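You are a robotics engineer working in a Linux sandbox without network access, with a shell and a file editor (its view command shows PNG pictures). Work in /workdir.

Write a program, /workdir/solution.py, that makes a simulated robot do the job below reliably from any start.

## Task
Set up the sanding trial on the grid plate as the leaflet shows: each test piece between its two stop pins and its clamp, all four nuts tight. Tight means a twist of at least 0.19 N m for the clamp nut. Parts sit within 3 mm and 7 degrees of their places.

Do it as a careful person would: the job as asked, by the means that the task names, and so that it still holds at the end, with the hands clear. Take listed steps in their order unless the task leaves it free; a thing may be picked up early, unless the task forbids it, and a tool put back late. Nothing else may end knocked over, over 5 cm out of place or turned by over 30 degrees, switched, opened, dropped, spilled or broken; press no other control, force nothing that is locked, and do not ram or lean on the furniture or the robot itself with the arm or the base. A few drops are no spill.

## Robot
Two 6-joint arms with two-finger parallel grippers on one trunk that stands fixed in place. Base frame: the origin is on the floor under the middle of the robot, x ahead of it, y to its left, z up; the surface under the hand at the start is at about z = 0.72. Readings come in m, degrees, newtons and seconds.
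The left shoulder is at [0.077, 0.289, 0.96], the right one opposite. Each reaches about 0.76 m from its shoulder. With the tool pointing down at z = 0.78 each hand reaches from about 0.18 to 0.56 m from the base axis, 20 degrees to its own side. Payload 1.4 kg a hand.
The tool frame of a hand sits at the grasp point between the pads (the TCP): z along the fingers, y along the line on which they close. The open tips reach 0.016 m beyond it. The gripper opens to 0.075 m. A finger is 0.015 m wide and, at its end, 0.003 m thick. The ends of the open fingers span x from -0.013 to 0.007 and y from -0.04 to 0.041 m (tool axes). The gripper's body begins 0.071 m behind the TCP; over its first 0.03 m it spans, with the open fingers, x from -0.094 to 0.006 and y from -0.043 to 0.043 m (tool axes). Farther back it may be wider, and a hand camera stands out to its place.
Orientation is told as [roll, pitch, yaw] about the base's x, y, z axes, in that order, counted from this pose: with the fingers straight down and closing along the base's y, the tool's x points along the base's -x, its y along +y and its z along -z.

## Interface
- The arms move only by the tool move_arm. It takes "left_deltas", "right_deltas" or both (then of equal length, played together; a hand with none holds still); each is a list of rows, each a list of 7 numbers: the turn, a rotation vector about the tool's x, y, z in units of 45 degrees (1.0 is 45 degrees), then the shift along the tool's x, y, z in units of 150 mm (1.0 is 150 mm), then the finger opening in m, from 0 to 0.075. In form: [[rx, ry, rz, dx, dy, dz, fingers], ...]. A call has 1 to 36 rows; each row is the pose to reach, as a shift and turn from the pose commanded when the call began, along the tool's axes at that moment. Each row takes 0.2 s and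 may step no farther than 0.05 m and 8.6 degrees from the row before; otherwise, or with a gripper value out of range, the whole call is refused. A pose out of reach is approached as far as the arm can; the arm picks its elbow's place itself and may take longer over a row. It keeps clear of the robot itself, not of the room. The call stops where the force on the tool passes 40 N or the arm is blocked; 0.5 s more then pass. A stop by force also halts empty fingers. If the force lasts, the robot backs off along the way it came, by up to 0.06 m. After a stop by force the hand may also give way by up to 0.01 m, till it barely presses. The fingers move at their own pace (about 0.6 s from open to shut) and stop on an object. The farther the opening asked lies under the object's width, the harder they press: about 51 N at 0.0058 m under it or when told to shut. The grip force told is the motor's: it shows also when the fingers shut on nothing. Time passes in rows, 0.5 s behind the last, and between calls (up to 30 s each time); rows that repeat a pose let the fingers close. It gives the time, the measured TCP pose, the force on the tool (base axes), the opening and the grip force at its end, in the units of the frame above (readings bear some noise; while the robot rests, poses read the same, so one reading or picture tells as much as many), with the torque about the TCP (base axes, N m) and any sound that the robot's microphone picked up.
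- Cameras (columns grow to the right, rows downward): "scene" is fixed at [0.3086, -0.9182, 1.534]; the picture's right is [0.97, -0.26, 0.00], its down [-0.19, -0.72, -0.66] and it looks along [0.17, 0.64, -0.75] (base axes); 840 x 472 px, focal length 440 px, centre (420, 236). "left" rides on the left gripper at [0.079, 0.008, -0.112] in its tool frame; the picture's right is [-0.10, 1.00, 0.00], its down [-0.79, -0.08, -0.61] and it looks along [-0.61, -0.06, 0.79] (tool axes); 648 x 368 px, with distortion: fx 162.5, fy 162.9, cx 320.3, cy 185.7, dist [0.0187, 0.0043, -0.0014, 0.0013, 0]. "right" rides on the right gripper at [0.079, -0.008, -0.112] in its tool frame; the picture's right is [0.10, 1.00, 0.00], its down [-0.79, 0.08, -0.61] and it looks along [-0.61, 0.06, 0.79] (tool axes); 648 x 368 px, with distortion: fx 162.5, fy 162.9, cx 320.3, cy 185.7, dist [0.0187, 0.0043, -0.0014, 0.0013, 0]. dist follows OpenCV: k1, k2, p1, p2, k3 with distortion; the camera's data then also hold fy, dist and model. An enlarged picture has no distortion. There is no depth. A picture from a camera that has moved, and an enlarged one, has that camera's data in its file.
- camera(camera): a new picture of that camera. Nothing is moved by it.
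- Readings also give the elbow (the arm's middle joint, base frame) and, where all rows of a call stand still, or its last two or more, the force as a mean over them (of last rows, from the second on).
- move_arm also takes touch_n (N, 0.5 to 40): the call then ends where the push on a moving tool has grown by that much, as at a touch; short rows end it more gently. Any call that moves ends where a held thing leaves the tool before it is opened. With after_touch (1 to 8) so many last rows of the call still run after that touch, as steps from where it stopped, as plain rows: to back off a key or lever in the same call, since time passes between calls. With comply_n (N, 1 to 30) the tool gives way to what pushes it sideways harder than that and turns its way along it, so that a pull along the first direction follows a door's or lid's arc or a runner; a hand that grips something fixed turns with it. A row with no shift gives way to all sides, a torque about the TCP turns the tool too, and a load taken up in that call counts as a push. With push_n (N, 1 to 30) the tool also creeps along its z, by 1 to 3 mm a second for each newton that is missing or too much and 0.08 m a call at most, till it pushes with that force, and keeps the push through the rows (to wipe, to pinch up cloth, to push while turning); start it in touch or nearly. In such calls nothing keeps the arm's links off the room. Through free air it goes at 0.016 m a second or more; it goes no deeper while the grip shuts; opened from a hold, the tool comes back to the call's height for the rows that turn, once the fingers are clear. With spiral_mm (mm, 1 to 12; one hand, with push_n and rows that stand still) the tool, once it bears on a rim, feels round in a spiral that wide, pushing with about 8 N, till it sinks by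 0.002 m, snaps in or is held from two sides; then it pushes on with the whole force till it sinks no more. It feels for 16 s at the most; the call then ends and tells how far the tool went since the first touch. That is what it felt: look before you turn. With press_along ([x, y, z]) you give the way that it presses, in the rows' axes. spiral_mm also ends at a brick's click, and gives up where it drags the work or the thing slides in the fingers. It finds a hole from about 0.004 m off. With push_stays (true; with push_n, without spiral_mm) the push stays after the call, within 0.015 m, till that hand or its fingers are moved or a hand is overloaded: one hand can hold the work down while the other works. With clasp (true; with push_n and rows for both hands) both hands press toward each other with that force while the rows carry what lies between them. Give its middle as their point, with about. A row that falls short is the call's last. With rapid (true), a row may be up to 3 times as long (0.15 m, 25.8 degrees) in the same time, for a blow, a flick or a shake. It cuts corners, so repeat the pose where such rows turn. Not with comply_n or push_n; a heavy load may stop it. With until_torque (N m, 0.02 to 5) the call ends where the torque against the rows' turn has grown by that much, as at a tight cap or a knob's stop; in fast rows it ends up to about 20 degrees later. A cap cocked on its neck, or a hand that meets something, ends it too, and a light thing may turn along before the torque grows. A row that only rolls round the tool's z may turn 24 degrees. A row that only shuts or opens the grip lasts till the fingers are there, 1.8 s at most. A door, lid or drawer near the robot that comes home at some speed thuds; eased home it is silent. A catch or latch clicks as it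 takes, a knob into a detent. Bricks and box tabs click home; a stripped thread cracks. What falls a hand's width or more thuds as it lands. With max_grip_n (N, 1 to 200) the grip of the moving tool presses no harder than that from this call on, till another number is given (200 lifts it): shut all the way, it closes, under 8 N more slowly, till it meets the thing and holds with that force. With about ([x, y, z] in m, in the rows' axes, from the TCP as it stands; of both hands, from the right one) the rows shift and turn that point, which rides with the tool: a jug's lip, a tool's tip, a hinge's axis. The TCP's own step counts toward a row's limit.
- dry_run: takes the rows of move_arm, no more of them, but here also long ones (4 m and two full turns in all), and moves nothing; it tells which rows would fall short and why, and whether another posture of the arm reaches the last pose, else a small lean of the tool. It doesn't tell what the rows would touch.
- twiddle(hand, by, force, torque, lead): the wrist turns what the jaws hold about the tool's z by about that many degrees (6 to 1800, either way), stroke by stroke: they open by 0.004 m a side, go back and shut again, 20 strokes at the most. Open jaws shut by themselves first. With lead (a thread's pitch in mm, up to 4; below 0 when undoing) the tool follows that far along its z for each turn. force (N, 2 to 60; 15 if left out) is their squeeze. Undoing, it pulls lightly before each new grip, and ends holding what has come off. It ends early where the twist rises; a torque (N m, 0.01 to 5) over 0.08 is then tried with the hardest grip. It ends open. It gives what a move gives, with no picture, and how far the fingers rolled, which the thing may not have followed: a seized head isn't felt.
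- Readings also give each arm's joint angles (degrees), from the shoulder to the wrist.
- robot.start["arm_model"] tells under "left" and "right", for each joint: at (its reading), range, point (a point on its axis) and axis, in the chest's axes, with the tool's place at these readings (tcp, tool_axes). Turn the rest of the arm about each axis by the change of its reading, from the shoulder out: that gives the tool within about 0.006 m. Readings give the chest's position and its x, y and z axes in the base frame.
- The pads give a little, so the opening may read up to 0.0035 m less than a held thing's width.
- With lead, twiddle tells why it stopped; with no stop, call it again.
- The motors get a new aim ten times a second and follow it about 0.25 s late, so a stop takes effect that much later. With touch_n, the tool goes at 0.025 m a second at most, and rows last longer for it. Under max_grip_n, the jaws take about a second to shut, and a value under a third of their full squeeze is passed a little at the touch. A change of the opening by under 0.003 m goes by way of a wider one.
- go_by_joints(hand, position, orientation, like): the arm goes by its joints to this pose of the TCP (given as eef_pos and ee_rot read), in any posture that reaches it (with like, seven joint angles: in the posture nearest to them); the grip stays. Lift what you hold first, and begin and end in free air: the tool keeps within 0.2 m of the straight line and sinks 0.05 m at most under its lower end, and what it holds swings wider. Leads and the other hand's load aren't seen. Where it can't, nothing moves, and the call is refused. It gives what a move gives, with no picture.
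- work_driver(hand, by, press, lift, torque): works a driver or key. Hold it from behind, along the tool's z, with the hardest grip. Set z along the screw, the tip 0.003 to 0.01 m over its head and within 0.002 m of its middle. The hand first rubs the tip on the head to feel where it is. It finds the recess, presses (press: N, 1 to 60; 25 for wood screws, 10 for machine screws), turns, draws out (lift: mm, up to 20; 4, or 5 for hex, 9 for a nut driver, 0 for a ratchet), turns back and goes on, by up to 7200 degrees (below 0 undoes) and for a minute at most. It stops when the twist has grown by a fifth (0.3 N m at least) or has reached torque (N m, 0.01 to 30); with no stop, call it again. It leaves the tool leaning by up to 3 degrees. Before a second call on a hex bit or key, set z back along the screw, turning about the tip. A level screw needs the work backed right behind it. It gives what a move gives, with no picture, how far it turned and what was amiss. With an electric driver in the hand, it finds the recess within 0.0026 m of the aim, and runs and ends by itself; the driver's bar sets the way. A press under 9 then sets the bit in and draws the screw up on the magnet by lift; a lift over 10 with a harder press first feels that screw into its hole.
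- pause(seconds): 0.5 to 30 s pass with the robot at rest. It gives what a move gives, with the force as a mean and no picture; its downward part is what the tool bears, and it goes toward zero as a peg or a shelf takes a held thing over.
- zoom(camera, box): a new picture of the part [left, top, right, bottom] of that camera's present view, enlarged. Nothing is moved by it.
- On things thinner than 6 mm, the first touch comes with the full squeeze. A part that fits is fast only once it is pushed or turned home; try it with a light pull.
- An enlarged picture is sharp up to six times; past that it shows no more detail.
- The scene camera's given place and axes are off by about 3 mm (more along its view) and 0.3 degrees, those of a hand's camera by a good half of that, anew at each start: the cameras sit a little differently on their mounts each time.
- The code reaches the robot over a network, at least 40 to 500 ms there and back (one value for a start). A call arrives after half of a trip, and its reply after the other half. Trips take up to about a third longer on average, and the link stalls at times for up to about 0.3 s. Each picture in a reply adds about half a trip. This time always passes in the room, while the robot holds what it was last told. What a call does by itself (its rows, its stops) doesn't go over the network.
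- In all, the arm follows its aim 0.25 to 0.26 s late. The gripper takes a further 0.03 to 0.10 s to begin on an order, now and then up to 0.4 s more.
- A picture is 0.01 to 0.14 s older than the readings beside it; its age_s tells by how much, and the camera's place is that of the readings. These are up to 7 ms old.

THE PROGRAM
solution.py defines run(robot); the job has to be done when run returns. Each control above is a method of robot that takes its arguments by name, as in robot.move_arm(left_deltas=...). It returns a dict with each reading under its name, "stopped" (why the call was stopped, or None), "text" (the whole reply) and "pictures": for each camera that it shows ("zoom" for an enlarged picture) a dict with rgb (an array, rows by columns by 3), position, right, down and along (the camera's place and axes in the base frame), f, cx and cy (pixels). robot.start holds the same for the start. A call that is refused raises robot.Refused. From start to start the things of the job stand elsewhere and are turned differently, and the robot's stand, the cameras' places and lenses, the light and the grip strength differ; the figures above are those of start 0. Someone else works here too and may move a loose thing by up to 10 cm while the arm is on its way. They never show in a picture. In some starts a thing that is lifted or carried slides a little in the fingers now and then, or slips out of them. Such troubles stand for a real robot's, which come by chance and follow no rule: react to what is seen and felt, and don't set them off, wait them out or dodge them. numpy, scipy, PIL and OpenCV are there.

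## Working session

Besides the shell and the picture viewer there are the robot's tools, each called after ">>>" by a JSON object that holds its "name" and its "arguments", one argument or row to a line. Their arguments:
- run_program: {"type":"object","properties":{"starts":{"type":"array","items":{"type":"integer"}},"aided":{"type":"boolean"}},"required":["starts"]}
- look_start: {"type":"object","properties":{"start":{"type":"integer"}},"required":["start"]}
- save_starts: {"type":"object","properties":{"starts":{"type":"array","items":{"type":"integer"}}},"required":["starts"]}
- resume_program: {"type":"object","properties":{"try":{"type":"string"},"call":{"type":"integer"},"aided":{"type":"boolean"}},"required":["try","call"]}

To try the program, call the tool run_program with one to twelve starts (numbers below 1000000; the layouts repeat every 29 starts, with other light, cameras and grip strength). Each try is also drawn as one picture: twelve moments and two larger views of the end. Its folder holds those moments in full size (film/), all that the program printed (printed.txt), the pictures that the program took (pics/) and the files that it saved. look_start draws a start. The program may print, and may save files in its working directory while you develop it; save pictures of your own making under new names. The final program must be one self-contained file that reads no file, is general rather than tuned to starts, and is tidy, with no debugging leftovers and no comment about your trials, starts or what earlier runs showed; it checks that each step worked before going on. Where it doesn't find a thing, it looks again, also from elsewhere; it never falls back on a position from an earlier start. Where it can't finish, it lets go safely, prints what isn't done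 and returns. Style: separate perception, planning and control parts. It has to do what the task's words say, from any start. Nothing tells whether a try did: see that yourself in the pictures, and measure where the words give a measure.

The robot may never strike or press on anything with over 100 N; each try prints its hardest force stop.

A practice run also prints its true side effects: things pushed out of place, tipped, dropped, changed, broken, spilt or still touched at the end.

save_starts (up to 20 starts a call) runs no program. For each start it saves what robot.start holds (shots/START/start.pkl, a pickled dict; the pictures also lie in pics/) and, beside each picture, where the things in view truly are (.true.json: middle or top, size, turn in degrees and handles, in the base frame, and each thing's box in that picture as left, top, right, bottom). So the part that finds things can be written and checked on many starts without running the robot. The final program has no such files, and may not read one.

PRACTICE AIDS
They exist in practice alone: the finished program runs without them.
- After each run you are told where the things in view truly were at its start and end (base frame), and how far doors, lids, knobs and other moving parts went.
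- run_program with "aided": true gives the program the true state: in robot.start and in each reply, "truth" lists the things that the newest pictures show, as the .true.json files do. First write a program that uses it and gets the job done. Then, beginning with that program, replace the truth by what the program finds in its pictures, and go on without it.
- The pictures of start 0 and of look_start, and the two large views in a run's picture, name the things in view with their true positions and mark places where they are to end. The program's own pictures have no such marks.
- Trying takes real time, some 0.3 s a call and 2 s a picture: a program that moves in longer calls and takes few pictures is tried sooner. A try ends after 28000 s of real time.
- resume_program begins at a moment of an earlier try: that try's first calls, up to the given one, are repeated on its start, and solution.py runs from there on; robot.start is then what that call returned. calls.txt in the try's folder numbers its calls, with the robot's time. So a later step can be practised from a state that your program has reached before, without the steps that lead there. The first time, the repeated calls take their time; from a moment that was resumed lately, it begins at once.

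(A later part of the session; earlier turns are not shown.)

```bash
cd /workdir && ls && ls runs && cat build.sh && wc -l src/*.py dev/*.py
```

```text
build.sh
dev
pics
runs
shots
solution.py
src
start0
001_start0
003_start12
004_start12
005_start12
006_start0
006_start12
006_start4
007_start0
008_start12
009_start12
009_start3
010_start12
011_start12
012_start12
#!/bin/bash
# build.sh [experiment] -> development build; build.sh resume RUN CALL; build.sh final -> the clean program
cd /workdir
if [ "$1" = final ]; then cat src/[1-9]_*.py | grep -v '^ *dbg(' | grep -v ': dbg(' > solution.py
elif [ "$1" = resume ]; then cat src/[1-9]_*.py dev/recorder.py | sed "s|^RESUME = None|RESUME = ('$(ls -d /workdir/runs/$2*)', $3)|" > solution.py
elif [ -n "$1" ]; then cat src/[1-9]_*.py dev/$1.py dev/recorder.py > solution.py
else cat src/[1-9]_*.py dev/recorder.py > solution.py; fi
python3 -m py_compile solution.py && rm -rf __pycache__
   104 src/1_geometry.py
   111 src/2_parts.py
   486 src/3_perception.py
   272 src/4_planning.py
   216 src/5_control.py
   251 src/6_job.py
    48 dev/exp1.py
    18 dev/exp2.py
    16 dev/exp3.py
    35 dev/k1.py
    19 dev/k2.py
    48 dev/k3.py
    15 dev/m1.py
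    68 dev/m2.py
    16 dev/m3.py
    11 dev/m4.py
    20 dev/m5.py
   103 dev/proto.py
    51 dev/recorder.py
    53 dev/replay.py
    35 dev/show.py
    20 dev/util.py
    27 dev/v1.py
     6 dev/v2.py
    18 dev/v3.py
    19 dev/v4.py
    22 dev/v5.py
  2108 total
```

```bash
cd /workdir && cat src/1_geometry.py src/2_parts.py
```

```text
"""Sets up the sanding trial on the grid plate.

All places are kept in the plate's frame: the origin is the middle hole of row 1, x runs
from the studs to the holes, y to the left and z up from the plate's face. The joint
readings only tell roughly where a hand is, so each hand camera keeps measuring its own
pose against the plate, and every grasp and every fit is lined up by sight.
"""
import copy
from dataclasses import dataclass

import cv2
import numpy as np
from scipy.spatial.transform import Rotation

MM = 0.001
DEG = np.pi / 180


# ======================================================================================
# Geometry
# ======================================================================================

def rot(vector):
    return cv2.Rodrigues(np.asarray(vector, float))[0]


def rotvec(matrix):
    return Rotation.from_matrix(matrix[:3, :3]).as_rotvec()


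def frame(position=(0, 0, 0), axes=np.eye(3)):
    pose = np.eye(4)
    pose[:3, :3], pose[:3, 3] = axes, position
    return pose


def level(x, y, z, yaw=0.0):
    return frame((x, y, z), rot((0, 0, yaw)))


def inv(pose):
    return frame(-pose[:3, :3].T @ pose[:3, 3], pose[:3, :3].T)


def apply(pose, points):
    return np.asarray(points, float) @ pose[:3, :3].T + pose[:3, 3]


def shifted(pose, x=0.0, y=0.0, z=0.0):
    return frame((x, y, z)) @ pose


def nudge(twist, pivot):
    """The motion that turns by twist[3:] about the pivot and then shifts by twist[:3]."""
    turn = rot(twist[3:6])
    return frame(pivot + twist[:3] - turn @ pivot, turn)


def twist_between(start, end, pivot):
    motion = end @ inv(start)
    return np.r_[apply(motion, pivot) - pivot, rotvec(motion)]


def twist_map(pose, pivot):
    """Turns small motions along and about a pose's own axes into twists about the pivot."""
    axes = pose[:3, :3]
    lever = np.cross(axes.T, pivot - pose[:3, 3]).T
    return np.block([[axes, lever], [np.zeros((3, 3)), axes]])


def distance(a, b):
    return np.linalg.norm(a[:2, 3] - b[:2, 3])


def yaw_of(pose):
    return np.arctan2(-pose[0, 1], pose[1, 1])


def lean_of(pose):
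    return np.arccos(np.clip(pose[2, 2], -1, 1))


def wrap(angle, period=2 * np.pi):
    return (angle + period / 2) % period - period / 2


def tool_axes(yaw, tilt):
    """Fingers down with the camera behind them, tilted tips forward and turned by yaw."""
    return rot((0, 0, yaw)) @ rot((0, -tilt, 0)) @ np.diag([-1.0, 1.0, -1.0])


def prism(outline, bottom, top):
    return np.array([(x, y, z) for z in (bottom, top) for x, y in outline]) * MM


def box(length, width, bottom, top):
    return prism([(i * length / 2, j * width / 2) for i in (-1, 1) for j in (-1, 1)], bottom, top)


def cylinder(diameter, bottom, top):
    turns = np.arange(32) * np.pi / 16
    return prism(np.c_[np.cos(turns), np.sin(turns)] * diameter / 2, bottom, top)


# ======================================================================================
# The parts, and where the leaflet puts them
# ======================================================================================

@dataclass(frozen=True, eq=False)
class Kind:
    """A sort of part: convex solids in its own frame, and how to tell it and to hold it."""
    name: str
    colour: str
    solids: tuple
    symmetry: float = 0.0      # smallest turn that leaves it looking the same; 0 if round
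    holds: tuple = ()          # a point between the pads, the line on which they close and the width, in mm
    mass: float = 0.03

    @property
    def corners(self):
        return np.concatenate(self.solids)

    @property
    def size(self):
        return np.ptp(self.corners, axis=0)

    @property
    def middle(self):
        return self.corners.min(0) + self.size / 2


@dataclass(eq=False)
class Thing:
    kind: Kind
    pose: np.ndarray
    score: float = 1.0         # how well it matched when it was last seen
    seated: bool = False       # whether its stem is out of sight in a hole

    @property
    def solids(self):
        return [apply(self.pose, solid) for solid in self.kind.solids[:1 if self.seated else None]]

    @property
    def corners(self):
        return np.concatenate(self.solids)

    @property
    def middle(self):
        return apply(self.pose, self.kind.middle)


def test_piece(name, colour, length, mass):
    holds = [((0, 0, 13), (0, 1, 0), 50), ((0, 0, 13), (1, 0, 0), length)]
    return Kind(name + " test piece", colour, (box(length, 50, 0, 28),), np.pi,
                tuple(hold for hold in holds if hold[2] < 70), mass)


def round_holds(height, width):
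    return tuple(((0, 0, height), (np.cos(a), np.sin(a), 0), width) for a in np.arange(0, 180, 15) * DEG)


BEECH = test_piece("beech", "wood", 132, 0.13)
PRIMED = test_piece("primed", "grey", 100, 0.15)
BRASS = test_piece("brass", "yellow", 36, 0.42)
LACQUERED = test_piece("lacquered", "red", 68, 0.1)
PIN = Kind("stop pin", "black", (np.r_[cylinder(12.9, 0, 15.2), cylinder(11.4, 0, 16)],
                                 np.r_[cylinder(7.9, -10, 0), cylinder(4.5, -12, 0)]), holds=round_holds(8, 13))
CLAMP = Kind("clamp", "blue",
             (prism([(-15, -11), (24, -18), (33.4, -18), (33.4, 18), (24, 18), (-15, 11)], 0, 10),),
             2 * np.pi, (((3, 0, 6), (0, 1, 0), 31), ((9.5, 0, 6), (1, 0, 0), 49)), 0.06)
NUT = Kind("nut", "black", (np.r_[cylinder(25, 4.8, 15), cylinder(23.5, 4.8, 15.6)], cylinder(16, 0, 4.8)),
           holds=round_holds(9.5, 25))
RACK = Kind("pin rack", "wood", (box(80, 160, 0, 21),), np.pi)
RACK_SEATS = [level(x * MM, y * MM, RACK.size[2]) for x in (-20, 20) for y in (60, 20, -20, -60)]

TABLE_HEIGHT = 0.72
TABLE = -15 * MM
PITCH = 32 * MM
PLATE_NEAR, PLATE_FAR, PLATE_SIDE = -110.2 * MM, 118.2 * MM, 184.4 * MM
PLATE = Kind("grid plate", "steel", (box(228.4, 368.8, -15, 0) + (4 * MM, 0, 0),))
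HOLES = np.array([(row * PITCH, column * PITCH, -0.6 * MM) for row in range(4) for column in range(-5, 6)])
LETTERS = np.array([(-96, 115, 0), (-96, 19, 0), (-96, -77, 0), (-96, -173, 0)]) * MM
STUD = Kind("stud", "steel", (cylinder(8, 0, 19),))
STUD_X = -79 * MM


@dataclass(frozen=True)
class Station:
    letter: str
    y: float
    row: int
    piece: Kind

    @property
    def pin_places(self):
        return [level((self.row - 1) * PITCH, self.y + side * PITCH / 2, 0) for side in (1, -1)]

    @property
    def piece_place(self):
        return level((self.row - 1) * PITCH - (PIN.size[0] + self.piece.size[0]) / 2, self.y, 0)

    @property
    def clamp_place(self):
        return level(STUD_X, self.y, 0)

    @property
    def nut_place(self):
        return level(STUD_X, self.y, CLAMP.size[2])


STATIONS = (Station("A", 4.5 * PITCH, 4, BEECH), Station("B", 1.5 * PITCH, 3, PRIMED),
            Station("C", -1.5 * PITCH, 1, BRASS), Station("D", -4.5 * PITCH, 2, LACQUERED))
PIECES = tuple(station.piece for station in STATIONS)
```

```bash
cd /workdir && cat src/3_perception.py
```

```text
# ======================================================================================
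# Perception
# ======================================================================================

# Weights on the logarithms of red, green and blue that make a colour stand out.
CONTRAST = {
    "shade": (-0.33, -0.34, -0.33), "black": (0.2, -1.3, 0.1), "blue": (-1, 0, 1), "red": (1, -1, 0),
    "yellow": (0.5, 0.5, -1), "wood": (1, 0, -1), "grey": (1, -2, 1), "steel": (1.5, -1, 0.5),
}


FINGER = np.array([(-55, -60, 21), (-13, -28, 7.3), (15.5, -6, 2.3)])     # z, front edge and thickness in mm


def finger_solids(opening):
    """Both fingers, each as two convex solids in the tool's frame."""
    solids = []
    for side in (-1, 1):
        cuts = [np.array([(x, side * (opening / 2 / MM + y), z) for x in (6, front) for y in (0, thick)]) * MM
                for z, front, thick in FINGER]
        solids += [np.r_[cuts[0], cuts[1]], np.r_[cuts[1], cuts[2]]]
    return solids


def colour_cast(rgb):
    """The gains that undo a camera's tint, taken from the green of the table."""
    pixels = cv2.GaussianBlur(rgb, (0, 0), 1.5).reshape(-1, 3).astype(np.float32) + 1
    green = pixels[(2 * pixels[:, 1] > 1.12 * (pixels[:, 0] + pixels[:, 2])) & (pixels[:, 1] > pixels[:, 0])
                   & (pixels[:, 1] > 50)]
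    if len(green) < 1000:
        return np.ones(3, np.float32)
    return (np.array([0.79, 1.0, 0.87]) / np.median(green / green[:, 1:2], axis=0)).astype(np.float32)


class View:
    """One picture, with the pose of its camera and the part of it that the gripper hides."""

    def __init__(self, picture, gains):
        self.log = np.log(picture["rgb"].astype(np.float32) * gains + 6)
        self.focal = np.array([picture["f"], picture.get("fy", picture["f"])])
        self.centre = np.array([picture["cx"], picture["cy"]])
        self.lens = picture.get("dist")
        left, _, right = np.linalg.svd(np.stack([picture[k] for k in ("right", "down", "along")], 1))
        self.pose = frame(picture["position"], left @ right)
        self.hidden = np.zeros(self.log.shape[:2], np.uint8)
        self._colours = None

    def pixels(self, points):
        seen = apply(inv(self.pose), points)
        depth = np.maximum(seen[..., 2], 1e-3)
        x, y = seen[..., 0] / depth, seen[..., 1] / depth
        if self.lens is not None:
            k1, k2, p1, p2, k3 = self.lens
            r2 = np.minimum(x * x + y * y, 12)
            gain = 1 + r2 * (k1 + r2 * (k2 + r2 * k3))
            x, y = (x * gain + 2 * p1 * x * y + p2 * (r2 + 2 * x * x),
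                    y * gain + 2 * p2 * x * y + p1 * (r2 + 2 * y * y))
        return np.stack([x, y], -1) * self.focal + self.centre - 0.5

    def on_level(self, pixel, height):
        """Where the ray through a pixel meets a level, or None."""
        flat = (np.asarray(pixel, float) + 0.5 - self.centre) / self.focal
        if self.lens is not None:
            flat = cv2.undistortPoints(flat.reshape(1, 1, 2), np.eye(3), np.asarray(self.lens, float)).ravel()
        ray = self.pose[:3, :3] @ np.r_[flat, 1]
        if ray[2] > -0.15 * np.linalg.norm(ray):
            return None
        return self.pose[:3, 3] + ray * (height - self.pose[2, 3]) / ray[2]

    def scale(self, point):
        """Pixels to a metre at a point."""
        return self.focal[0] / max(apply(inv(self.pose), point)[2], 0.02)

    def covers(self, pixels):
        return ((pixels >= 0) & (pixels <= np.array(self.hidden.shape[::-1]) - 1)).all(-1)

    def sample(self, pixels, colour):
        """A colour's contrast at a grid of pixels; NaN where the picture shows nothing."""
        grid = np.clip(pixels, -1e4, 1e4).astype(np.float32)
        values = cv2.remap(self.log, grid, None, cv2.INTER_LINEAR) @ np.array(CONTRAST[colour], np.float32)
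        hidden = cv2.remap(self.hidden, grid, None, cv2.INTER_NEAREST)
        return np.where(self.covers(pixels) & (hidden == 0), values, np.nan)

    def silhouette(self, solids, origin=(0, 0), shape=None):
        mask = np.zeros(self.hidden.shape if shape is None else shape, np.uint8)
        for solid in solids:
            corners = np.clip(self.pixels(solid) - origin, -5000, 5000)
            cv2.fillConvexPoly(mask, cv2.convexHull(np.round(corners * 16).astype(np.int32)), 1, shift=4)
        return mask

    def hide(self, solids, margin=1.0 * MM):
        width = 2 * int(np.ceil(margin * self.focal[0] / 0.14)) + 1
        self.hidden |= cv2.dilate(self.silhouette(solids), np.ones((width, width), np.uint8))

    def without(self, things):
        """The same picture with these things hidden too."""
        self.colours()
        view = copy.copy(self)
        view.hidden = self.hidden.copy()
        view.hide([solid for thing in things for solid in thing.solids
                   if apply(inv(self.pose), solid)[:, 2].min() > 0.01])
        return view

    def colours(self):
        """A mask of each colour that the job's things have, and of the table's green."""
        if self._colours is None:
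            log = cv2.GaussianBlur(self.log, (0, 0), 0.7)
            red, blue, light = log[..., 0] - log[..., 1], log[..., 2] - log[..., 1], log.mean(-1)
            green = (red + blue < -0.19) & (red < -0.07)
            usual = np.median(light[(self.hidden == 0) & (light > np.percentile(light, 30))])
            vivid = {"blue": blue - red > 0.38, "red": (red > 0.55) & (blue > -0.4),
                     "yellow": (blue < -0.75) & (red < 0.55), "wood": (red > 0.1) & (blue < -0.22) & (blue > -0.75)}
            plain = ~np.any(list(vivid.values()), axis=0)
            black = (light < usual - 0.72) | (~green & plain & (light < usual - 0.5))
            self._colours = dict(vivid, green=green, black=black & ~vivid["blue"] & ~vivid["red"],
                                 grey=plain & ~green)
        return self._colours


@dataclass
class Marks:
    """Model points, and how far each was seen from its place along a direction in the picture."""
    points: np.ndarray
    pixels: np.ndarray
    normals: np.ndarray
    noise: np.ndarray
    is_edge: np.ndarray
    sought: int = 0

    @staticmethod
    def join(parts):
        names = ("points", "pixels", "normals", "noise", "is_edge")
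        return Marks(*(np.concatenate([getattr(p, n) for p in parts]) for n in names), sum(p.sought for p in parts))


def edge_marks(view, points, normals, colour, reach):
    """Looks along each outward normal for the place where the colour's contrast falls off."""
    if not len(points):
        return Marks(np.zeros((0, 3)), np.zeros((0, 2)), np.zeros((0, 2)), np.zeros(0), np.zeros(0))
    reach = int(np.ceil(reach))
    start = view.pixels(points)
    steps = np.arange(-reach - 2, reach + 3)
    line = start[:, None] + steps[:, None] * normals[:, None]
    along = normals[:, None, ::-1] * (1, -1)
    profile = np.mean([view.sample(line + side * along, colour) for side in (-1, 0, 1)], axis=0)
    drop = (profile[:, :-4] + 2 * profile[:, 1:-3] - 2 * profile[:, 3:-1] - profile[:, 4:]) / 3
    visible = np.isfinite(drop[:, reach - 1:reach + 2]).all(1)
    liking = np.nan_to_num(drop, nan=-9) * (1 - 0.4 * (steps[2:-2] / reach) ** 2)
    best = np.clip(liking.argmax(1), 1, 2 * reach - 1)
    before, peak, after = (drop[np.arange(len(points)), best + k] for k in (-1, 0, 1))
    good = visible & (peak > 0.1) & (peak >= before) & (peak >= after)
    offset = best - reach + 0.5 * (before - after) / (before - 2 * peak + after - 1e-9)
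    count = good.sum()
    noise = (0.45 + 0.06 * reach) * np.sqrt(max(1, count / 80))
    return Marks(points[good], (start + offset[:, None] * normals)[good], normals[good],
                 np.full(count, noise), np.ones(count), visible.sum())


def outline_marks(view, solids, colour, reach):
    """Edge marks along the joint silhouette of convex solids."""
    hulls = []
    for solid in solids:
        pixels = view.pixels(solid)
        hulls.append(cv2.convexHull(pixels.astype(np.float32), returnPoints=False).ravel())
    points, normals = [np.zeros((0, 3))], [np.zeros((0, 2))]
    for solid, hull in zip(solids, hulls):
        corners = np.r_[solid[hull], solid[hull[:1]]]
        lengths = np.linalg.norm(np.diff(view.pixels(corners), axis=0), axis=1) + 1e-9
        ends = np.cumsum(lengths)
        places = np.linspace(0, ends[-1], int(np.clip(ends[-1] / 3, 16, 160)), endpoint=False)
        side = np.searchsorted(ends, places, side="right")
        run = corners[side + 1] - corners[side]
        found = corners[side + 1] - run * ((ends[side] - places) / lengths[side])[:, None]
        pixels = view.pixels(found)
        tangent = view.pixels(found + 0.01 * run) - pixels
        outward = tangent[:, ::-1] * (1, -1) / (np.linalg.norm(tangent, axis=1)[:, None] + 1e-12)
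        free = np.ones(len(found), bool)
        for other, other_hull in zip(solids, hulls):
            if other is not solid:
                contour = view.pixels(other[other_hull]).astype(np.float32)
                free &= [cv2.pointPolygonTest(contour, tuple(p), False) < 0 for p in pixels + 2 * outward]
        points.append(found[free])
        normals.append(outward[free])
    return edge_marks(view, np.concatenate(points), np.concatenate(normals), colour, reach)


def spot_marks(view, points, seen, blur):
    """Marks for points that were found again in both directions."""
    points, seen = np.reshape(points, (-1, 3)), np.reshape(seen, (-1, 3))
    noise = np.array([np.hypot(0.25, blur * view.scale(p)) for p in points])
    return Marks(np.tile(points, (2, 1)), np.tile(view.pixels(seen), (2, 1)), np.repeat(np.eye(2), len(points), 0),
                 np.tile(noise, 2), np.zeros(2 * len(points)))


def flat_patch(view, pose, centre, half, step):
    """The brightness of a square of the plate's face, as if seen from straight above."""
    line = np.arange(-half, half + 1) * step
    grid = np.stack([*np.meshgrid(line, line, indexing="ij"), np.zeros((len(line),) * 2)], -1)
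    return np.exp(-view.sample(view.pixels(apply(pose, centre + grid)), "shade")), grid


def hole_marks(view, pose, reach):
    step, half = 0.5 * MM, 14
    slack = int(np.ceil(reach / step))
    line = np.arange(-half, half + 1) * step
    template = np.clip((np.hypot(*np.meshgrid(line, line)) - 3.7 * MM) / MM, 0, 1).astype(np.float32)
    holes, seen = [], []
    for hole in HOLES[view.covers(view.pixels(apply(pose, HOLES)))]:
        patch, _ = flat_patch(view, pose, hole, half + slack, step)
        if np.isnan(patch[slack:-slack, slack:-slack]).any():
            continue
        face = np.nanmedian(patch)
        match = cv2.matchTemplate(np.fmin(patch, face).astype(np.float32), template, cv2.TM_CCOEFF_NORMED)
        i, j = np.unravel_index(match.argmax(), match.shape)
        if match[i, j] > 0.62 and 0 < i < 2 * slack and 0 < j < 2 * slack:
            peak = [0.5 * (a - c) / (a - 2 * b + c - 1e-9) for a, b, c in (match[i - 1:i + 2, j], match[i, j - 1:j + 2])]
            holes.append(hole)
            seen.append(hole + np.array([i + peak[0] - slack, j + peak[1] - slack, 0]) * step)
    return spot_marks(view, apply(pose, np.reshape(holes, (-1, 3))), apply(pose, np.reshape(seen, (-1, 3))),
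                      0.15 * MM + 0.03 * reach)


def letter_marks(view, pose):
    letters, seen = [], []
    for letter in LETTERS:
        patch, grid = flat_patch(view, pose, letter, 24, 0.4 * MM)
        if np.isfinite(patch).all():
            ink = np.clip((0.8 - patch / np.median(patch)) / 0.3, 0, 1)
            if 80 < ink.sum() < 700 and ink.sum() - ink[2:-2, 2:-2].sum() < 2:
                letters.append(letter)
                seen.append(letter + np.average(grid.reshape(-1, 3), axis=0, weights=ink.ravel()))
    return spot_marks(view, apply(pose, np.reshape(letters, (-1, 3))), apply(pose, np.reshape(seen, (-1, 3))),
                      0.2 * MM)


def rim_marks(view, pose, reach):
    """Edge marks along the four edges of the plate's face."""
    corners = apply(pose, [(PLATE_NEAR, -PLATE_SIDE, 0), (PLATE_FAR, -PLATE_SIDE, 0),
                           (PLATE_FAR, PLATE_SIDE, 0), (PLATE_NEAR, PLATE_SIDE, 0)])
    runs = np.repeat(np.roll(corners, -1, 0) - corners, 40, 0)
    points = np.repeat(corners, 40, 0) + runs * np.tile(np.linspace(0.03, 0.97, 40), 4)[:, None]
    tangent = view.pixels(points + 0.002 * runs) - view.pixels(points)
    normals = tangent[:, ::-1] * (-1, 1) / (np.linalg.norm(tangent, axis=1)[:, None] + 1e-12)
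    marks = edge_marks(view, points, normals, "steel", max(2, reach * view.scale(pose[:3, 3])))
    marks.noise *= 2
    return marks


@dataclass
class Fit:
    """How a model has to be moved, about a pivot, to match a picture."""
    twist: np.ndarray
    spread: np.ndarray
    edges: float        # share of the visible outline that matches
    spots: int          # holes and letters that match


def fit_model(view, measure, reaches, prior, pivot):
    """Moves a model until the marks from measure(motion, reach) agree with it, within a prior spread."""
    weight = np.zeros((7, 7))
    weight[:6, :6], weight[6, 6] = np.linalg.inv(prior), 1 / 0.4 ** 2
    state = np.zeros(7)             # the twist, and how much wider than life the edges look
    for reach in reaches:
        motion = nudge(state, pivot)
        marks = measure(motion, reach)
        points = apply(inv(motion), marks.points)

        def misses(x):
            gaps = ((view.pixels(apply(nudge(x, pivot), points)) - marks.pixels) * marks.normals).sum(1)
            return gaps + x[6] * marks.is_edge

        for tolerance in (8, 4, 2, 1.5, 1.5):
            miss = misses(state)
            slopes = np.stack([(misses(state + 1e-5 * e) - miss) / 1e-5 for e in np.eye(7)], 1)
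            trust = 1 / (marks.noise ** 2 + (miss / tolerance) ** 2) / (1 + (miss / (3 * tolerance * marks.noise)) ** 2)
            information = slopes.T @ (slopes * trust[:, None]) + weight
            state = state - np.linalg.solve(information, slopes.T @ (trust * miss) + weight @ state)
    close = np.abs(misses(state)) < np.maximum(1.5, 2 * marks.noise * (1 - marks.is_edge))
    return Fit(state[:6], np.linalg.inv(information)[:6, :6],
               (close * marks.is_edge).sum() / max(marks.sought, 12), int((close * (1 - marks.is_edge)).sum()) // 2)


def fit_plate(view, prior, pivot):
    doubt = np.sqrt(np.trace((twist_map(frame(pivot), np.zeros(3)) @ prior @ twist_map(frame(pivot), np.zeros(3)).T)[:2, :2]))

    def measure(pose, reach):
        marks = [rim_marks(view, pose, reach)]
        if reach < 13 * MM:
            marks.append(hole_marks(view, pose, reach))
        if reach < 3 * MM:
            marks.append(letter_marks(view, pose))
        return Marks.join(marks)

    reaches = [r * MM for r in (30, 16) if doubt > r * MM / 3] + [np.clip(4 * doubt, 6 * MM, 12 * MM), 2.5 * MM]
    return fit_model(view, measure, reaches, prior, pivot)


def fit_solids(view, groups, reach, prior, pivot):
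    """Fits groups of (solids, colour) that move as one, starting from up to reach off."""
    def measure(motion, pixels):
        return Marks.join([outline_marks(view, [apply(motion, s) for s in solids], colour, pixels)
                           for solids, colour in groups])

    first = max(4.0, reach * view.scale(groups[0][0][0].mean(0)))
    return fit_model(view, measure, np.geomspace(first, 3, 4), prior, pivot)


def find_plate(view):
    """The plate's rough pose in the frame of the view's camera pose: a grey rectangle on green."""
    step = 4 * MM
    xs, ys = np.arange(0.1, 0.8, step), np.arange(-0.8, 0.5, step)
    height = TABLE_HEIGHT - TABLE
    pixels = view.pixels(np.stack([*np.meshgrid(xs, ys, indexing="ij"), np.full((len(xs), len(ys)), height)], -1))
    colours = view.colours()
    votes = ((colours["grey"] & ~colours["black"]) * 1.0 - colours["green"]) * (view.hidden == 0)
    votes = cv2.remap(votes.astype(np.float32), np.clip(pixels, -1e4, 1e4).astype(np.float32), None, cv2.INTER_LINEAR)
    x, y = np.meshgrid(*[np.arange(-62, 63) * step] * 2, indexing="ij")
    best, pose = 0.0, None
    for yaw in np.arange(-44, 45, 2) * DEG:
        u, v = x * np.cos(yaw) + y * np.sin(yaw), y * np.cos(yaw) - x * np.sin(yaw)
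        outside = np.maximum(np.maximum(PLATE_NEAR - u, u - PLATE_FAR), np.abs(v) - PLATE_SIDE)
        shape = (outside < 0) / (outside < 0).sum() - ((outside > 0) & (outside < 0.02)) / ((outside > 0) & (outside < 0.02)).sum()
        match = cv2.filter2D(votes, -1, shape.astype(np.float32), borderType=cv2.BORDER_CONSTANT)
        i, j = np.unravel_index(match.argmax(), match.shape)
        if match[i, j] > best:
            best, pose = match[i, j], level(xs[i], ys[j], height, yaw)
    return pose if best > 0.9 else None


def surface_at(point):
    on_plate = PLATE_NEAR < point[0] < PLATE_FAR and abs(point[1]) < PLATE_SIDE
    return 0.0 if on_plate else TABLE


def colour_mask(view, kind):
    """The pixels that may belong to a kind of part. Glare makes black look grey, which counts off the plate."""
    colours = view.colours()
    if kind is RACK:
        return colours["wood"] | colours["black"]
    if kind.colour not in ("black", "grey"):
        return colours[kind.colour]
    x, y = np.meshgrid(np.linspace(PLATE_NEAR, PLATE_FAR, 9), np.linspace(-PLATE_SIDE, PLATE_SIDE, 13))
    points = np.array([(*spot, z) for spot in zip(x.ravel(), y.ravel()) for z in (TABLE, 0)])
    points = points[apply(inv(view.pose), points)[:, 2] > 0.02]
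    on_plate = cv2.dilate(view.silhouette([points] if len(points) else []), np.ones((5, 5), np.uint8)) > 0
    return (colours["black"] & (kind.colour == "black")) | (colours["grey"] & ~on_plate)


def find_things(view, kind, rest=np.eye(4), symmetry=None):
    """Everything in a picture that has the colour and the silhouette of a kind of part resting so."""
    mask = (colour_mask(view, kind) & (view.hidden == 0)).astype(np.uint8)
    votes = ((2.0 * mask - 1) * (view.hidden == 0)).astype(np.float32)
    solids = [apply(rest, solid) for solid in kind.solids]
    middle = np.concatenate(solids).mean(0)
    symmetry = kind.symmetry if symmetry is None else symmetry
    count, labels, stats, centres = cv2.connectedComponentsWithStats(mask)
    found = []
    for blob in range(1, count):
        spot = view.on_level(centres[blob], middle[2] + TABLE) if stats[blob, 4] >= 12 else None
        if spot is None or np.linalg.norm(spot[:2]) > 0.8:
            continue
        spot = view.on_level(centres[blob], middle[2] + surface_at(spot))
        here = []
        for yaw in np.arange(0, max(symmetry, 1e-3), 7.5 * DEG):
            pose = level(*spot, yaw) @ frame(-middle)
            placed = [apply(pose, solid) for solid in solids]
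            pixels = view.pixels(np.concatenate(placed))
            area = cv2.contourArea(cv2.convexHull(pixels.astype(np.float32)))
            if not 0.4 < stats[blob, 4] / max(area, 1) < 4.5 or area > 60000:
                continue
            border = int(max(2, 0.1 * np.sqrt(area)))
            origin = np.floor(pixels.min(0)) - border
            shape = (np.ceil(pixels.max(0)) + border - origin + 1).astype(int)
            inner = view.silhouette(placed, origin, shape[::-1])
            ring = cv2.dilate(inner, np.ones((2 * border + 1,) * 2, np.uint8)) - inner
            template = (0.6 * inner / inner.sum() - 0.4 * ring / ring.sum()).astype(np.float32)
            play = (np.maximum(stats[blob, 2:4] - shape, 0) // 2 + 3 * border).astype(int)
            window = cv2.warpAffine(votes, np.c_[np.eye(2), play - origin], tuple(shape + 2 * play), flags=cv2.INTER_NEAREST)
            match = cv2.matchTemplate(window, template, cv2.TM_CCORR)
            for i, j in np.argwhere((match > 0.55) & (match == cv2.dilate(match, np.ones((9, 9))))):
                moved = view.on_level(centres[blob] + (j, i) - play, spot[2])
                if moved is not None:
                    here.append(Thing(kind, shifted(pose, *(moved - spot)) @ rest, float(match[i, j])))
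        found += here
    return distinct(found)


def same_place(a, b):
    return np.linalg.norm((a.middle - b.middle)[:2]) < 0.65 * a.kind.size[:2].min()


def distinct(things):
    """The best of the things that stand in the same place."""
    kept = []
    for thing in sorted(things, key=lambda t: -t.score):
        if not any(same_place(thing, other) for other in kept):
            kept.append(thing)
    return kept


def colour_share(view, thing):
    """How much of a thing's silhouette has its colour; None if the picture shows too little of it."""
    if not view.covers(view.pixels(thing.corners)).all():
        return None
    inside = view.silhouette(thing.solids[:1]) > 0
    shown = inside & (view.hidden == 0)
    if shown.sum() < max(20, 0.6 * inside.sum()):
        return None
    return colour_mask(view, thing.kind)[shown].mean()


def refine(view, thing, spread, reach, axes=np.eye(3)):
    """A thing fitted to its outline in a picture; spread holds its doubt in mm and degrees along the axes."""
    turn = np.kron(np.eye(2), axes)
    prior = turn @ np.diag((np.array(spread) * np.repeat([MM, DEG], 3)) ** 2) @ turn.T
    outlines = [thing.solids] + [thing.solids[:1]] * (thing.kind is PIN and not thing.seated)
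    fit = fit_solids(view, [(solids, thing.kind.colour) for solids in outlines], reach, prior, thing.middle)
    return Thing(thing.kind, nudge(fit.twist, thing.middle) @ thing.pose, fit.edges, thing.seated)


def refine_resting(view, thing, reach, height_doubt=1.0):
    turn = 8 if thing.kind.symmetry else 0.01
    return refine(view, thing, (reach / MM, reach / MM, height_doubt, 0.1, 0.1, turn), reach)


class Bench:
    """What is known to lie where."""

    def __init__(self):
        self.plate = Thing(PLATE, np.eye(4))
        self.studs = [Thing(STUD, station.clamp_place) for station in STATIONS]
        self.placed, self.loose = [], []
        self.ground = list(self.plate.corners[:, :2])     # spots where there is table for sure

    def of_kind(self, kind):
        return [thing for thing in self.loose if thing.kind is kind]

    def around(self, thing=None):
        return [other for other in [self.plate] + self.studs + self.placed + self.loose if other is not thing]

    def clear_view(self, view, thing):
        """The view without the things that may cover a thing or run together with it."""
        eye = view.pose[:3, 3]
        nearer = np.linalg.norm(thing.middle - eye)
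        return view.without([other for other in self.studs + self.placed + self.loose
                             if not (other.kind is thing.kind and same_place(thing, other))
                             and other.corners[:, 2].max() > thing.middle[2]
                             and (other.kind.colour == thing.kind.colour or np.linalg.norm(other.middle - eye) < nearer)])

    def notice(self, view, kinds):
        """Brings the list of loose things up to date with a wide picture."""
        eye = view.pose[:3, 3]

        def near(thing):
            return distance(view.pose, thing.pose) < 0.12 + 0.9 * (eye[2] - TABLE)

        for thing in [t for t in self.loose if near(t)]:
            share = colour_share(self.clear_view(view, thing), thing)
            if share is not None and share < 0.35:
                self.loose.remove(thing)
        for kind in kinds:
            for thing in filter(near, self._sightings(view, kind)):
                if any(other.kind is kind and same_place(thing, other) for other in self.placed):
                    continue
                thing = refine_resting(self.clear_view(view, thing), thing, 5 * MM, 0.3)
                if thing.score > 0.72:
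                    self._enter(thing)

    def _sightings(self, view, kind):
        if kind is PIN:
            pins = [Thing(PIN, rack.pose @ seat, seated=True) for rack in self.of_kind(RACK) for seat in RACK_SEATS]
            return [pin for pin in pins if (colour_share(view, pin) or 0) > 0.7]
        return find_things(view.without(self.placed), kind)

    def _enter(self, thing):
        rivals = [other for other in self.loose if {thing.kind, other.kind} != {PIN, RACK}
                  and (same_place(thing, other) or same_place(other, thing))]
        known = [other for other in rivals if other.kind is thing.kind]
        if known:
            known[0].pose, known[0].score, known[0].seated = thing.pose, thing.score, thing.seated
        elif all(other.score < thing.score for other in rivals):
            self.loose = [other for other in self.loose if other not in rivals]
            self.loose.append(thing)
            self.ground += list(thing.corners[:, :2])
```

```bash
cd /workdir && cat src/4_planning.py
```

```text
# ======================================================================================
# Planning
# ======================================================================================

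JOINTS = [0, 1, 3, 4, 5, 6]


class Chain:
    """An arm's kinematics as its joints read, in the base frame."""

    def __init__(self, model, chest):
        self.at = np.array(model["at"])[JOINTS] * DEG
        self.limits = np.array(model["range"])[JOINTS] * DEG
        self.limits[2] = 20 * DEG, 160 * DEG
        self.points = apply(chest, np.array(model["point"])[JOINTS])
        self.axes = np.array(model["axis"])[JOINTS] @ chest[:3, :3].T
        self.axes /= np.linalg.norm(self.axes, axis=1)[:, None]
        self.tool = chest @ frame(model["tcp"], Rotation.from_matrix(np.array(model["tool_axes"]).T).as_matrix())
        self.shoulder = self.points[0]
        wrist = self.points[5] + self.axes[5] * ((self.points[4] - self.points[5]) @ self.axes[5])
        self.wrist = np.r_[apply(inv(self.tool), wrist), 1]
        self.lengths = np.linalg.norm(np.diff(np.r_[self.points[1:4], [wrist]], axis=0), axis=1)
        self.posture = self._posture(self.tool)
        self.signs = np.sign(np.diag([self._posture(self.forward(self.at + turn)[0]) - self.posture
                                      for turn in np.eye(6) * DEG]))

    def forward(self, angles):
        """The tool's pose, and a point on each joint's axis with its direction."""
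        pose, points, axes = np.eye(4), [], []
        for point, axis, angle in zip(self.points, self.axes, angles - self.at):
            points.append(apply(pose, point))
            axes.append(pose[:3, :3] @ axis)
            pose = pose @ nudge(np.r_[0, 0, 0, axis * angle], point)
        return pose @ self.tool, np.array(points), np.array(axes)

    def _posture(self, tools):
        upper, fore, hand = self.lengths
        x, y, z = np.moveaxis((tools @ self.wrist)[..., :3] - self.shoulder, -1, 0)
        bearing = np.arctan2(y, x)
        outward, across = (np.stack([np.cos(a), np.sin(a), 0 * a], -1) for a in (bearing, bearing + np.pi / 2))
        fingers = tools[..., :3, 2]
        pitch = np.arctan2((fingers * outward).sum(-1), -fingers[..., 2])
        out = np.hypot(x, y) - np.linalg.norm((self.points[1] - self.shoulder)[:2]) - hand * np.sin(pitch)
        up = z - (self.points[1] - self.shoulder)[2] + hand * np.cos(pitch)
        elbow = np.arccos(np.clip((out ** 2 + up ** 2 - upper ** 2 - fore ** 2) / (2 * upper * fore), -1, 1))
        lift = np.arctan2(out, up) - np.arctan2(fore * np.sin(elbow), upper + fore * np.cos(elbow))
        swing = np.arccos(np.clip((fingers * across).sum(-1), -1, 1))
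        roll = np.arctan2((tools[..., :3, 0] * across).sum(-1), (tools[..., :3, 1] * across).sum(-1))
        return np.stack([bearing, lift, elbow, -pitch - lift - elbow, swing, roll], -1)

    def solve(self, tools):
        """The joint angles, elbow up, for one tool pose or many."""
        return self.at + self.signs * (self._posture(tools) - self.posture)

    def margin(self, angles):
        """How far the joints stay from their limits; below zero where a pose is out of reach."""
        return np.minimum(angles - self.limits[:, 0], self.limits[:, 1] - angles).min(-1)


class Calibration:
    """A Kalman filter for where a hand truly is, in the plate's frame, when its joints read so.

    The state holds the plate's pose in the base frame and, for each joint, a zero error,
    its sag under the arm's weight, its play and what is left over at the present posture.
    """
    PLATE, ZERO, SAG, PLAY, REST = slice(0, 4), slice(4, 10), slice(10, 16), slice(16, 22), slice(22, 28)
    REST_SPREAD = np.array([0.07, 0.06, 0.08, 0.2, 0.15, 0.1]) * DEG

    def __init__(self, chain, plate, angles):
        self.chain, self.angles, self.sides, self.load = chain, angles, np.zeros(6), 0.0
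        self.state = np.zeros(28)
        self.state[self.PLATE] = *plate[:3, 3], yaw_of(plate)
        self.state[self.SAG] = np.array([0, 0.05, 0.05, 0.3, 0.3, 0]) * DEG
        self.state[self.PLAY] = np.array([-0.14, 0, 0, 0, 0, 0]) * DEG
        self.spread = np.diag(np.r_[
            0.03, 0.03, 0.003, 5 * DEG, np.array([1, 1, 1.5, 3, 3, 3]) * DEG,
            np.array([0.01, 0.1, 0.2, 0.5, 0.8, 0.01]) * DEG, np.array([0.05, 0.01, 0.01, 0.2, 0.1, 0.05]) * DEG,
            self.REST_SPREAD] ** 2)

    @property
    def plate(self):
        return level(*self.state[self.PLATE])

    def _sides_at(self, angles):
        return np.clip(self.sides + (angles - self.angles) / (0.15 * DEG), -1, 1)

    def _kept_at(self, angles):
        return np.exp(-np.abs(angles - self.angles) / (8 * DEG) - np.abs(angles - self.angles).max() / (20 * DEG) - 0.02)

    def _model(self, angles):
        """The motion from the read pose to the true one, and its slopes at the tool."""
        pose, points, axes = self.chain.forward(angles)
        masses = np.array([1.4, 1.0, 0.45, 0.4, 0.7, self.load])
        centres = np.r_[(points[1:3] + points[2:4]) / 2, points[4:6], apply(pose, [(-0.03, 0, -0.1), (0, 0, 0.01)])]
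        torques = np.array([(np.cross(centres[max(j - 1, 0):] - points[j], (0, 0, -9.81)) @ axes[j]) @ masses[max(j - 1, 0):]
                            for j in range(6)])
        sides = self._sides_at(angles)
        sides[1:5] = np.tanh(torques[1:5] / 0.15)
        gains = np.c_[np.eye(6), np.diag(torques), np.diag(sides), np.diag(self._kept_at(angles) if angles is not self.angles else np.ones(6))]
        motion = inv(self.plate)
        for j, error in enumerate(gains @ self.state[4:]):
            points[j], axis = apply(motion, points[j]), motion[:3, :3] @ axes[j]
            motion, axes[j] = nudge(np.r_[0, 0, 0, axis * error], points[j]) @ motion, axis
        tool = apply(motion, pose[:3, 3])
        by_plate = np.c_[np.r_[-self.plate[:3, :3].T, np.zeros((3, 3))], np.r_[tool[1], -tool[0], 0, 0, 0, -1]]
        return motion, np.c_[by_plate, np.c_[np.cross(axes, tool - points), axes].T @ gains]

    def follow(self, angles):
        """Takes note that the joints have moved."""
        keep = np.r_[np.ones(22), self._kept_at(angles)]
        self.sides, self.angles = self._sides_at(angles), angles
        self.state *= keep
        self.spread = self.spread * np.outer(keep, keep)
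        self.spread[self.REST, self.REST] += np.diag(self.REST_SPREAD ** 2 * (1 - keep[self.REST] ** 2))

    def true_pose(self, read):
        return self._model(self.angles)[0] @ read

    def doubt(self):
        """The spread of the true pose, as a twist about the tool."""
        slopes = self._model(self.angles)[1]
        return slopes @ self.spread @ slopes.T

    def reading_for(self, goal):
        """The pose to be read, and its joint angles, when the tool is truly at goal; None if out of reach."""
        angles = self.angles
        for _ in range(3):
            read = inv(self._model(angles)[0]) @ goal
            angles = self.chain.solve(read)
        return (read, angles) if self.chain.margin(angles) > -0.5 * DEG else None

    def rough_angles(self, goals):
        return self.chain.solve(self.plate @ goals) - self.state[self.ZERO]

    def learn(self, read, seen, spread):
        """Takes in that the tool is at seen, within spread, with the present estimate already counted in."""
        slopes, before = self._model(self.angles)[1], self.doubt()
        gain = self.spread @ slopes.T @ np.linalg.inv(before)
        for _ in range(3):
            pose = self.true_pose(read)
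            self.state += gain @ twist_between(pose, seen, pose[:3, 3])
        self.spread = self.spread - gain @ (before - spread) @ gain.T
        self.spread = (self.spread + self.spread.T) / 2


OPEN = 0.075
TRAVEL = 40 * MM                    # fingertips and loads clear everything at this height over the plate
PAD = np.array([0, 0, 11.5 * MM])   # the spot between the pads that takes hold, in the tool's frame
TILTS = np.arange(-40, 51, 10) * DEG


@dataclass(eq=False)
class Grasp:
    tool: np.ndarray        # the tool's pose in the thing's frame
    width: float
    tilt: float

    @property
    def opening(self):
        return min(OPEN, self.width + 14 * MM)


@dataclass(eq=False)
class Leg:
    """One arm takes a thing with one grasp to a place: its final one, or one to change the grasp."""
    arm: object
    grasp: Grasp
    place: np.ndarray
    final: bool


def grasps_for(thing):
    """The ways to take a thing from above as it lies."""
    floor = thing.corners[:, 2].min()
    grasps = []
    for point, line, width in thing.kind.holds:
        across = thing.pose[:3, :3] @ line
        for side in (1, -1) if abs(across[2]) < 0.3 else ():
            for tilt in TILTS:
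                axes = tool_axes(np.arctan2(-side * across[0], side * across[1]), tilt)
                tool = frame(apply(thing.pose, np.array(point) * MM) - axes @ PAD, axes)
                tool[2, 3] += max(0, floor + 2 * MM - lowest(tool))
                grasps.append(Grasp(inv(thing.pose) @ tool, width * MM, tilt))
    return grasps


def lowest(tools, load=np.zeros((0, 3))):
    """The height of the lowest point of the fingertips and of a load, given in the tool's frame."""
    points = np.r_[np.array([(-6, 0, 16), (6, 0, 16)]) * MM, load]
    return (tools[..., 2, :3] @ points.T).min(-1) + tools[..., 2, 3]


def hand_points(opening):
    """Points on the fingers, the gripper's body and the camera, in the tool's frame."""
    half = opening / 2 / MM
    points = [(x, side * (half + np.interp(z, FINGER[:, 0], FINGER[:, 2])), z)
              for z in (15.5, 8, 0, -13, -30, -55) for side in (-1, 1)
              for x in np.linspace(np.interp(z, FINGER[:, 0], FINGER[:, 1]), 6, 3 if z >= 0 else 5)]
    points += [(x, y, -71) for x in np.linspace(-94, 6, 6) for y in np.linspace(-1, 1, 6) * max(43, half + 25)]
    points += [(x, y, z) for x, z in ((69, -120), (89, -104), (103, -122)) for y in (-21, 0, 21)]
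    return np.array(points) * MM


def clearance(tools, opening, things):
    """The room around the hand at each of the tool poses; room above a thing counts threefold."""
    hand = hand_points(opening)
    points = hand @ tools[:, :3, :3].transpose(0, 2, 1) + tools[:, None, :3, 3]
    gaps = 3 * (points[..., 2] - TABLE)
    for thing in things:
        axes = rot((0, 0, yaw_of(thing.pose)))
        corners = thing.corners @ axes
        low, high = corners.min(0), corners.max(0)
        close = (points[..., 2] < high[2] + 0.01) & (np.abs(points - thing.middle)[..., :2].max(-1) < thing.kind.size.max() + 0.02)
        local = points[close] @ axes
        beside = np.linalg.norm(np.maximum(np.maximum(low - local, local - high), 0)[:, :2], axis=1)
        gaps[close] = np.minimum(gaps[close], np.maximum(beside, 3 * (local[:, 2] - high[2])))
    return (gaps - 0.07 * (16 * MM - hand[:, 2])).min(1)


def efforts(arm, kind, poses, grasps, things):
    """How awkward each grasp is for an arm with the thing at each pose; infinite where it cannot be done."""
    tools = np.array(poses)[:, None] @ np.array([grasp.tool for grasp in grasps])
    raised = tools.copy()
    raised[..., 2, 3] += TRAVEL - np.array([Thing(kind, pose).corners[:, 2].min() for pose in poses])[:, None]
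    angles = arm.calibration.rough_angles(tools)
    margin = np.minimum(arm.chain.margin(angles), arm.chain.margin(arm.calibration.rough_angles(raised))) / DEG
    cost = np.where(margin > 4, (np.maximum(18 - margin, 0) / 10) ** 2, np.inf)
    cost += 0.3 * (angles[..., 5] / (90 * DEG)) ** 2 + 0.3 * ((angles[..., 4] - 90 * DEG) / (30 * DEG)) ** 2
    cost += 0.5 * (np.array([grasp.tilt for grasp in grasps]) / (30 * DEG)) ** 2
    openings = np.array([grasp.opening for grasp in grasps])
    for opening in set(openings):
        chosen = np.isfinite(cost) & (openings == opening)
        room = clearance(tools[chosen], opening, things) / MM
        cost[chosen] += np.where(room > 1, (np.maximum(6 - room, 0) / 3) ** 2, np.inf)
    return cost


def free_places(bench, thing, goal):
    """Poses on bare table, between where a thing is and where it goes, to put it down for a while."""
    radius = np.linalg.norm(thing.kind.size[:2]) / 2 + 12 * MM
    hull = cv2.convexHull(np.array(bench.ground, np.float32))
    outlines = [cv2.convexHull(other.corners[:, :2].astype(np.float32)) for other in bench.around(thing)]
    spots = [(x, y) for x in np.arange(-0.3, 0.4, 0.025) for y in np.arange(-0.6, 0.6, 0.025)
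             if cv2.pointPolygonTest(hull, (x, y), True) > radius / 2
             and all(cv2.pointPolygonTest(outline, (x, y), True) < -radius for outline in outlines)]
    spots.sort(key=lambda spot: np.linalg.norm(spot - thing.middle[:2]) + np.linalg.norm(spot - goal[:2, 3]))
    centre = frame(-thing.kind.middle + (0, 0, thing.kind.size[2] / 2))
    return [level(x, y, TABLE, yaw) @ centre for x, y in spots[:12] + spots[12:120:5] for yaw in np.arange(0, 360, 30) * DEG]


def plan_legs(arms, bench, thing, goal):
    """The first legs of the ways to bring a thing to its goal, the easiest first."""
    kind, things, grasps = thing.kind, bench.around(thing), grasps_for(thing)
    goals = [goal @ level(0, 0, 0, yaw) for yaw in np.arange(0, 2 * np.pi - 1e-6, kind.symmetry or 15 * DEG)]
    most_tilt = {NUT: 1, CLAMP: 21}.get(kind, 90) * DEG
    unfit = np.array([0 if abs(grasp.tilt) < most_tilt else np.inf for grasp in grasps])
    take = np.array([efforts(arm, kind, [thing.pose], grasps, things) for arm in arms])
    fit = np.array([efforts(arm, kind, goals, grasps, things) for arm in arms]) + unfit
    costs, places = take + fit, goals
    if costs.min() > 4 and kind is not PIN:
        spots = free_places(bench, thing, goal)
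        rest = np.array([efforts(arm, kind, spots, grasps, things) for arm in arms])
        onward = (rest + fit.min(1, keepdims=True)).min((0, 2))
        way = np.array([distance(spot, thing.pose) + distance(spot, goal) for spot in spots]) - distance(thing.pose, goal)
        costs, places = np.concatenate([costs, take + rest + (onward + 3 + 5 * way)[:, None]], 1), goals + spots
    for index in np.argsort(costs, axis=None)[:60]:
        a, p, g = np.unravel_index(index, costs.shape)
        if np.isfinite(costs[a, p, g]):
            dbg("      leg", arms[a].side, "final" if p < len(goals) else pp(places[p]), "cost", round(costs[a, p, g], 1), "tilt", round(grasps[g].tilt / DEG), "yaws", round(yaw_of(thing.pose @ grasps[g].tool) / DEG), round(yaw_of(places[p] @ grasps[g].tool) / DEG), "width", grasps[g].width)
            yield Leg(arms[a], grasps[g], places[p], p < len(goals))
```

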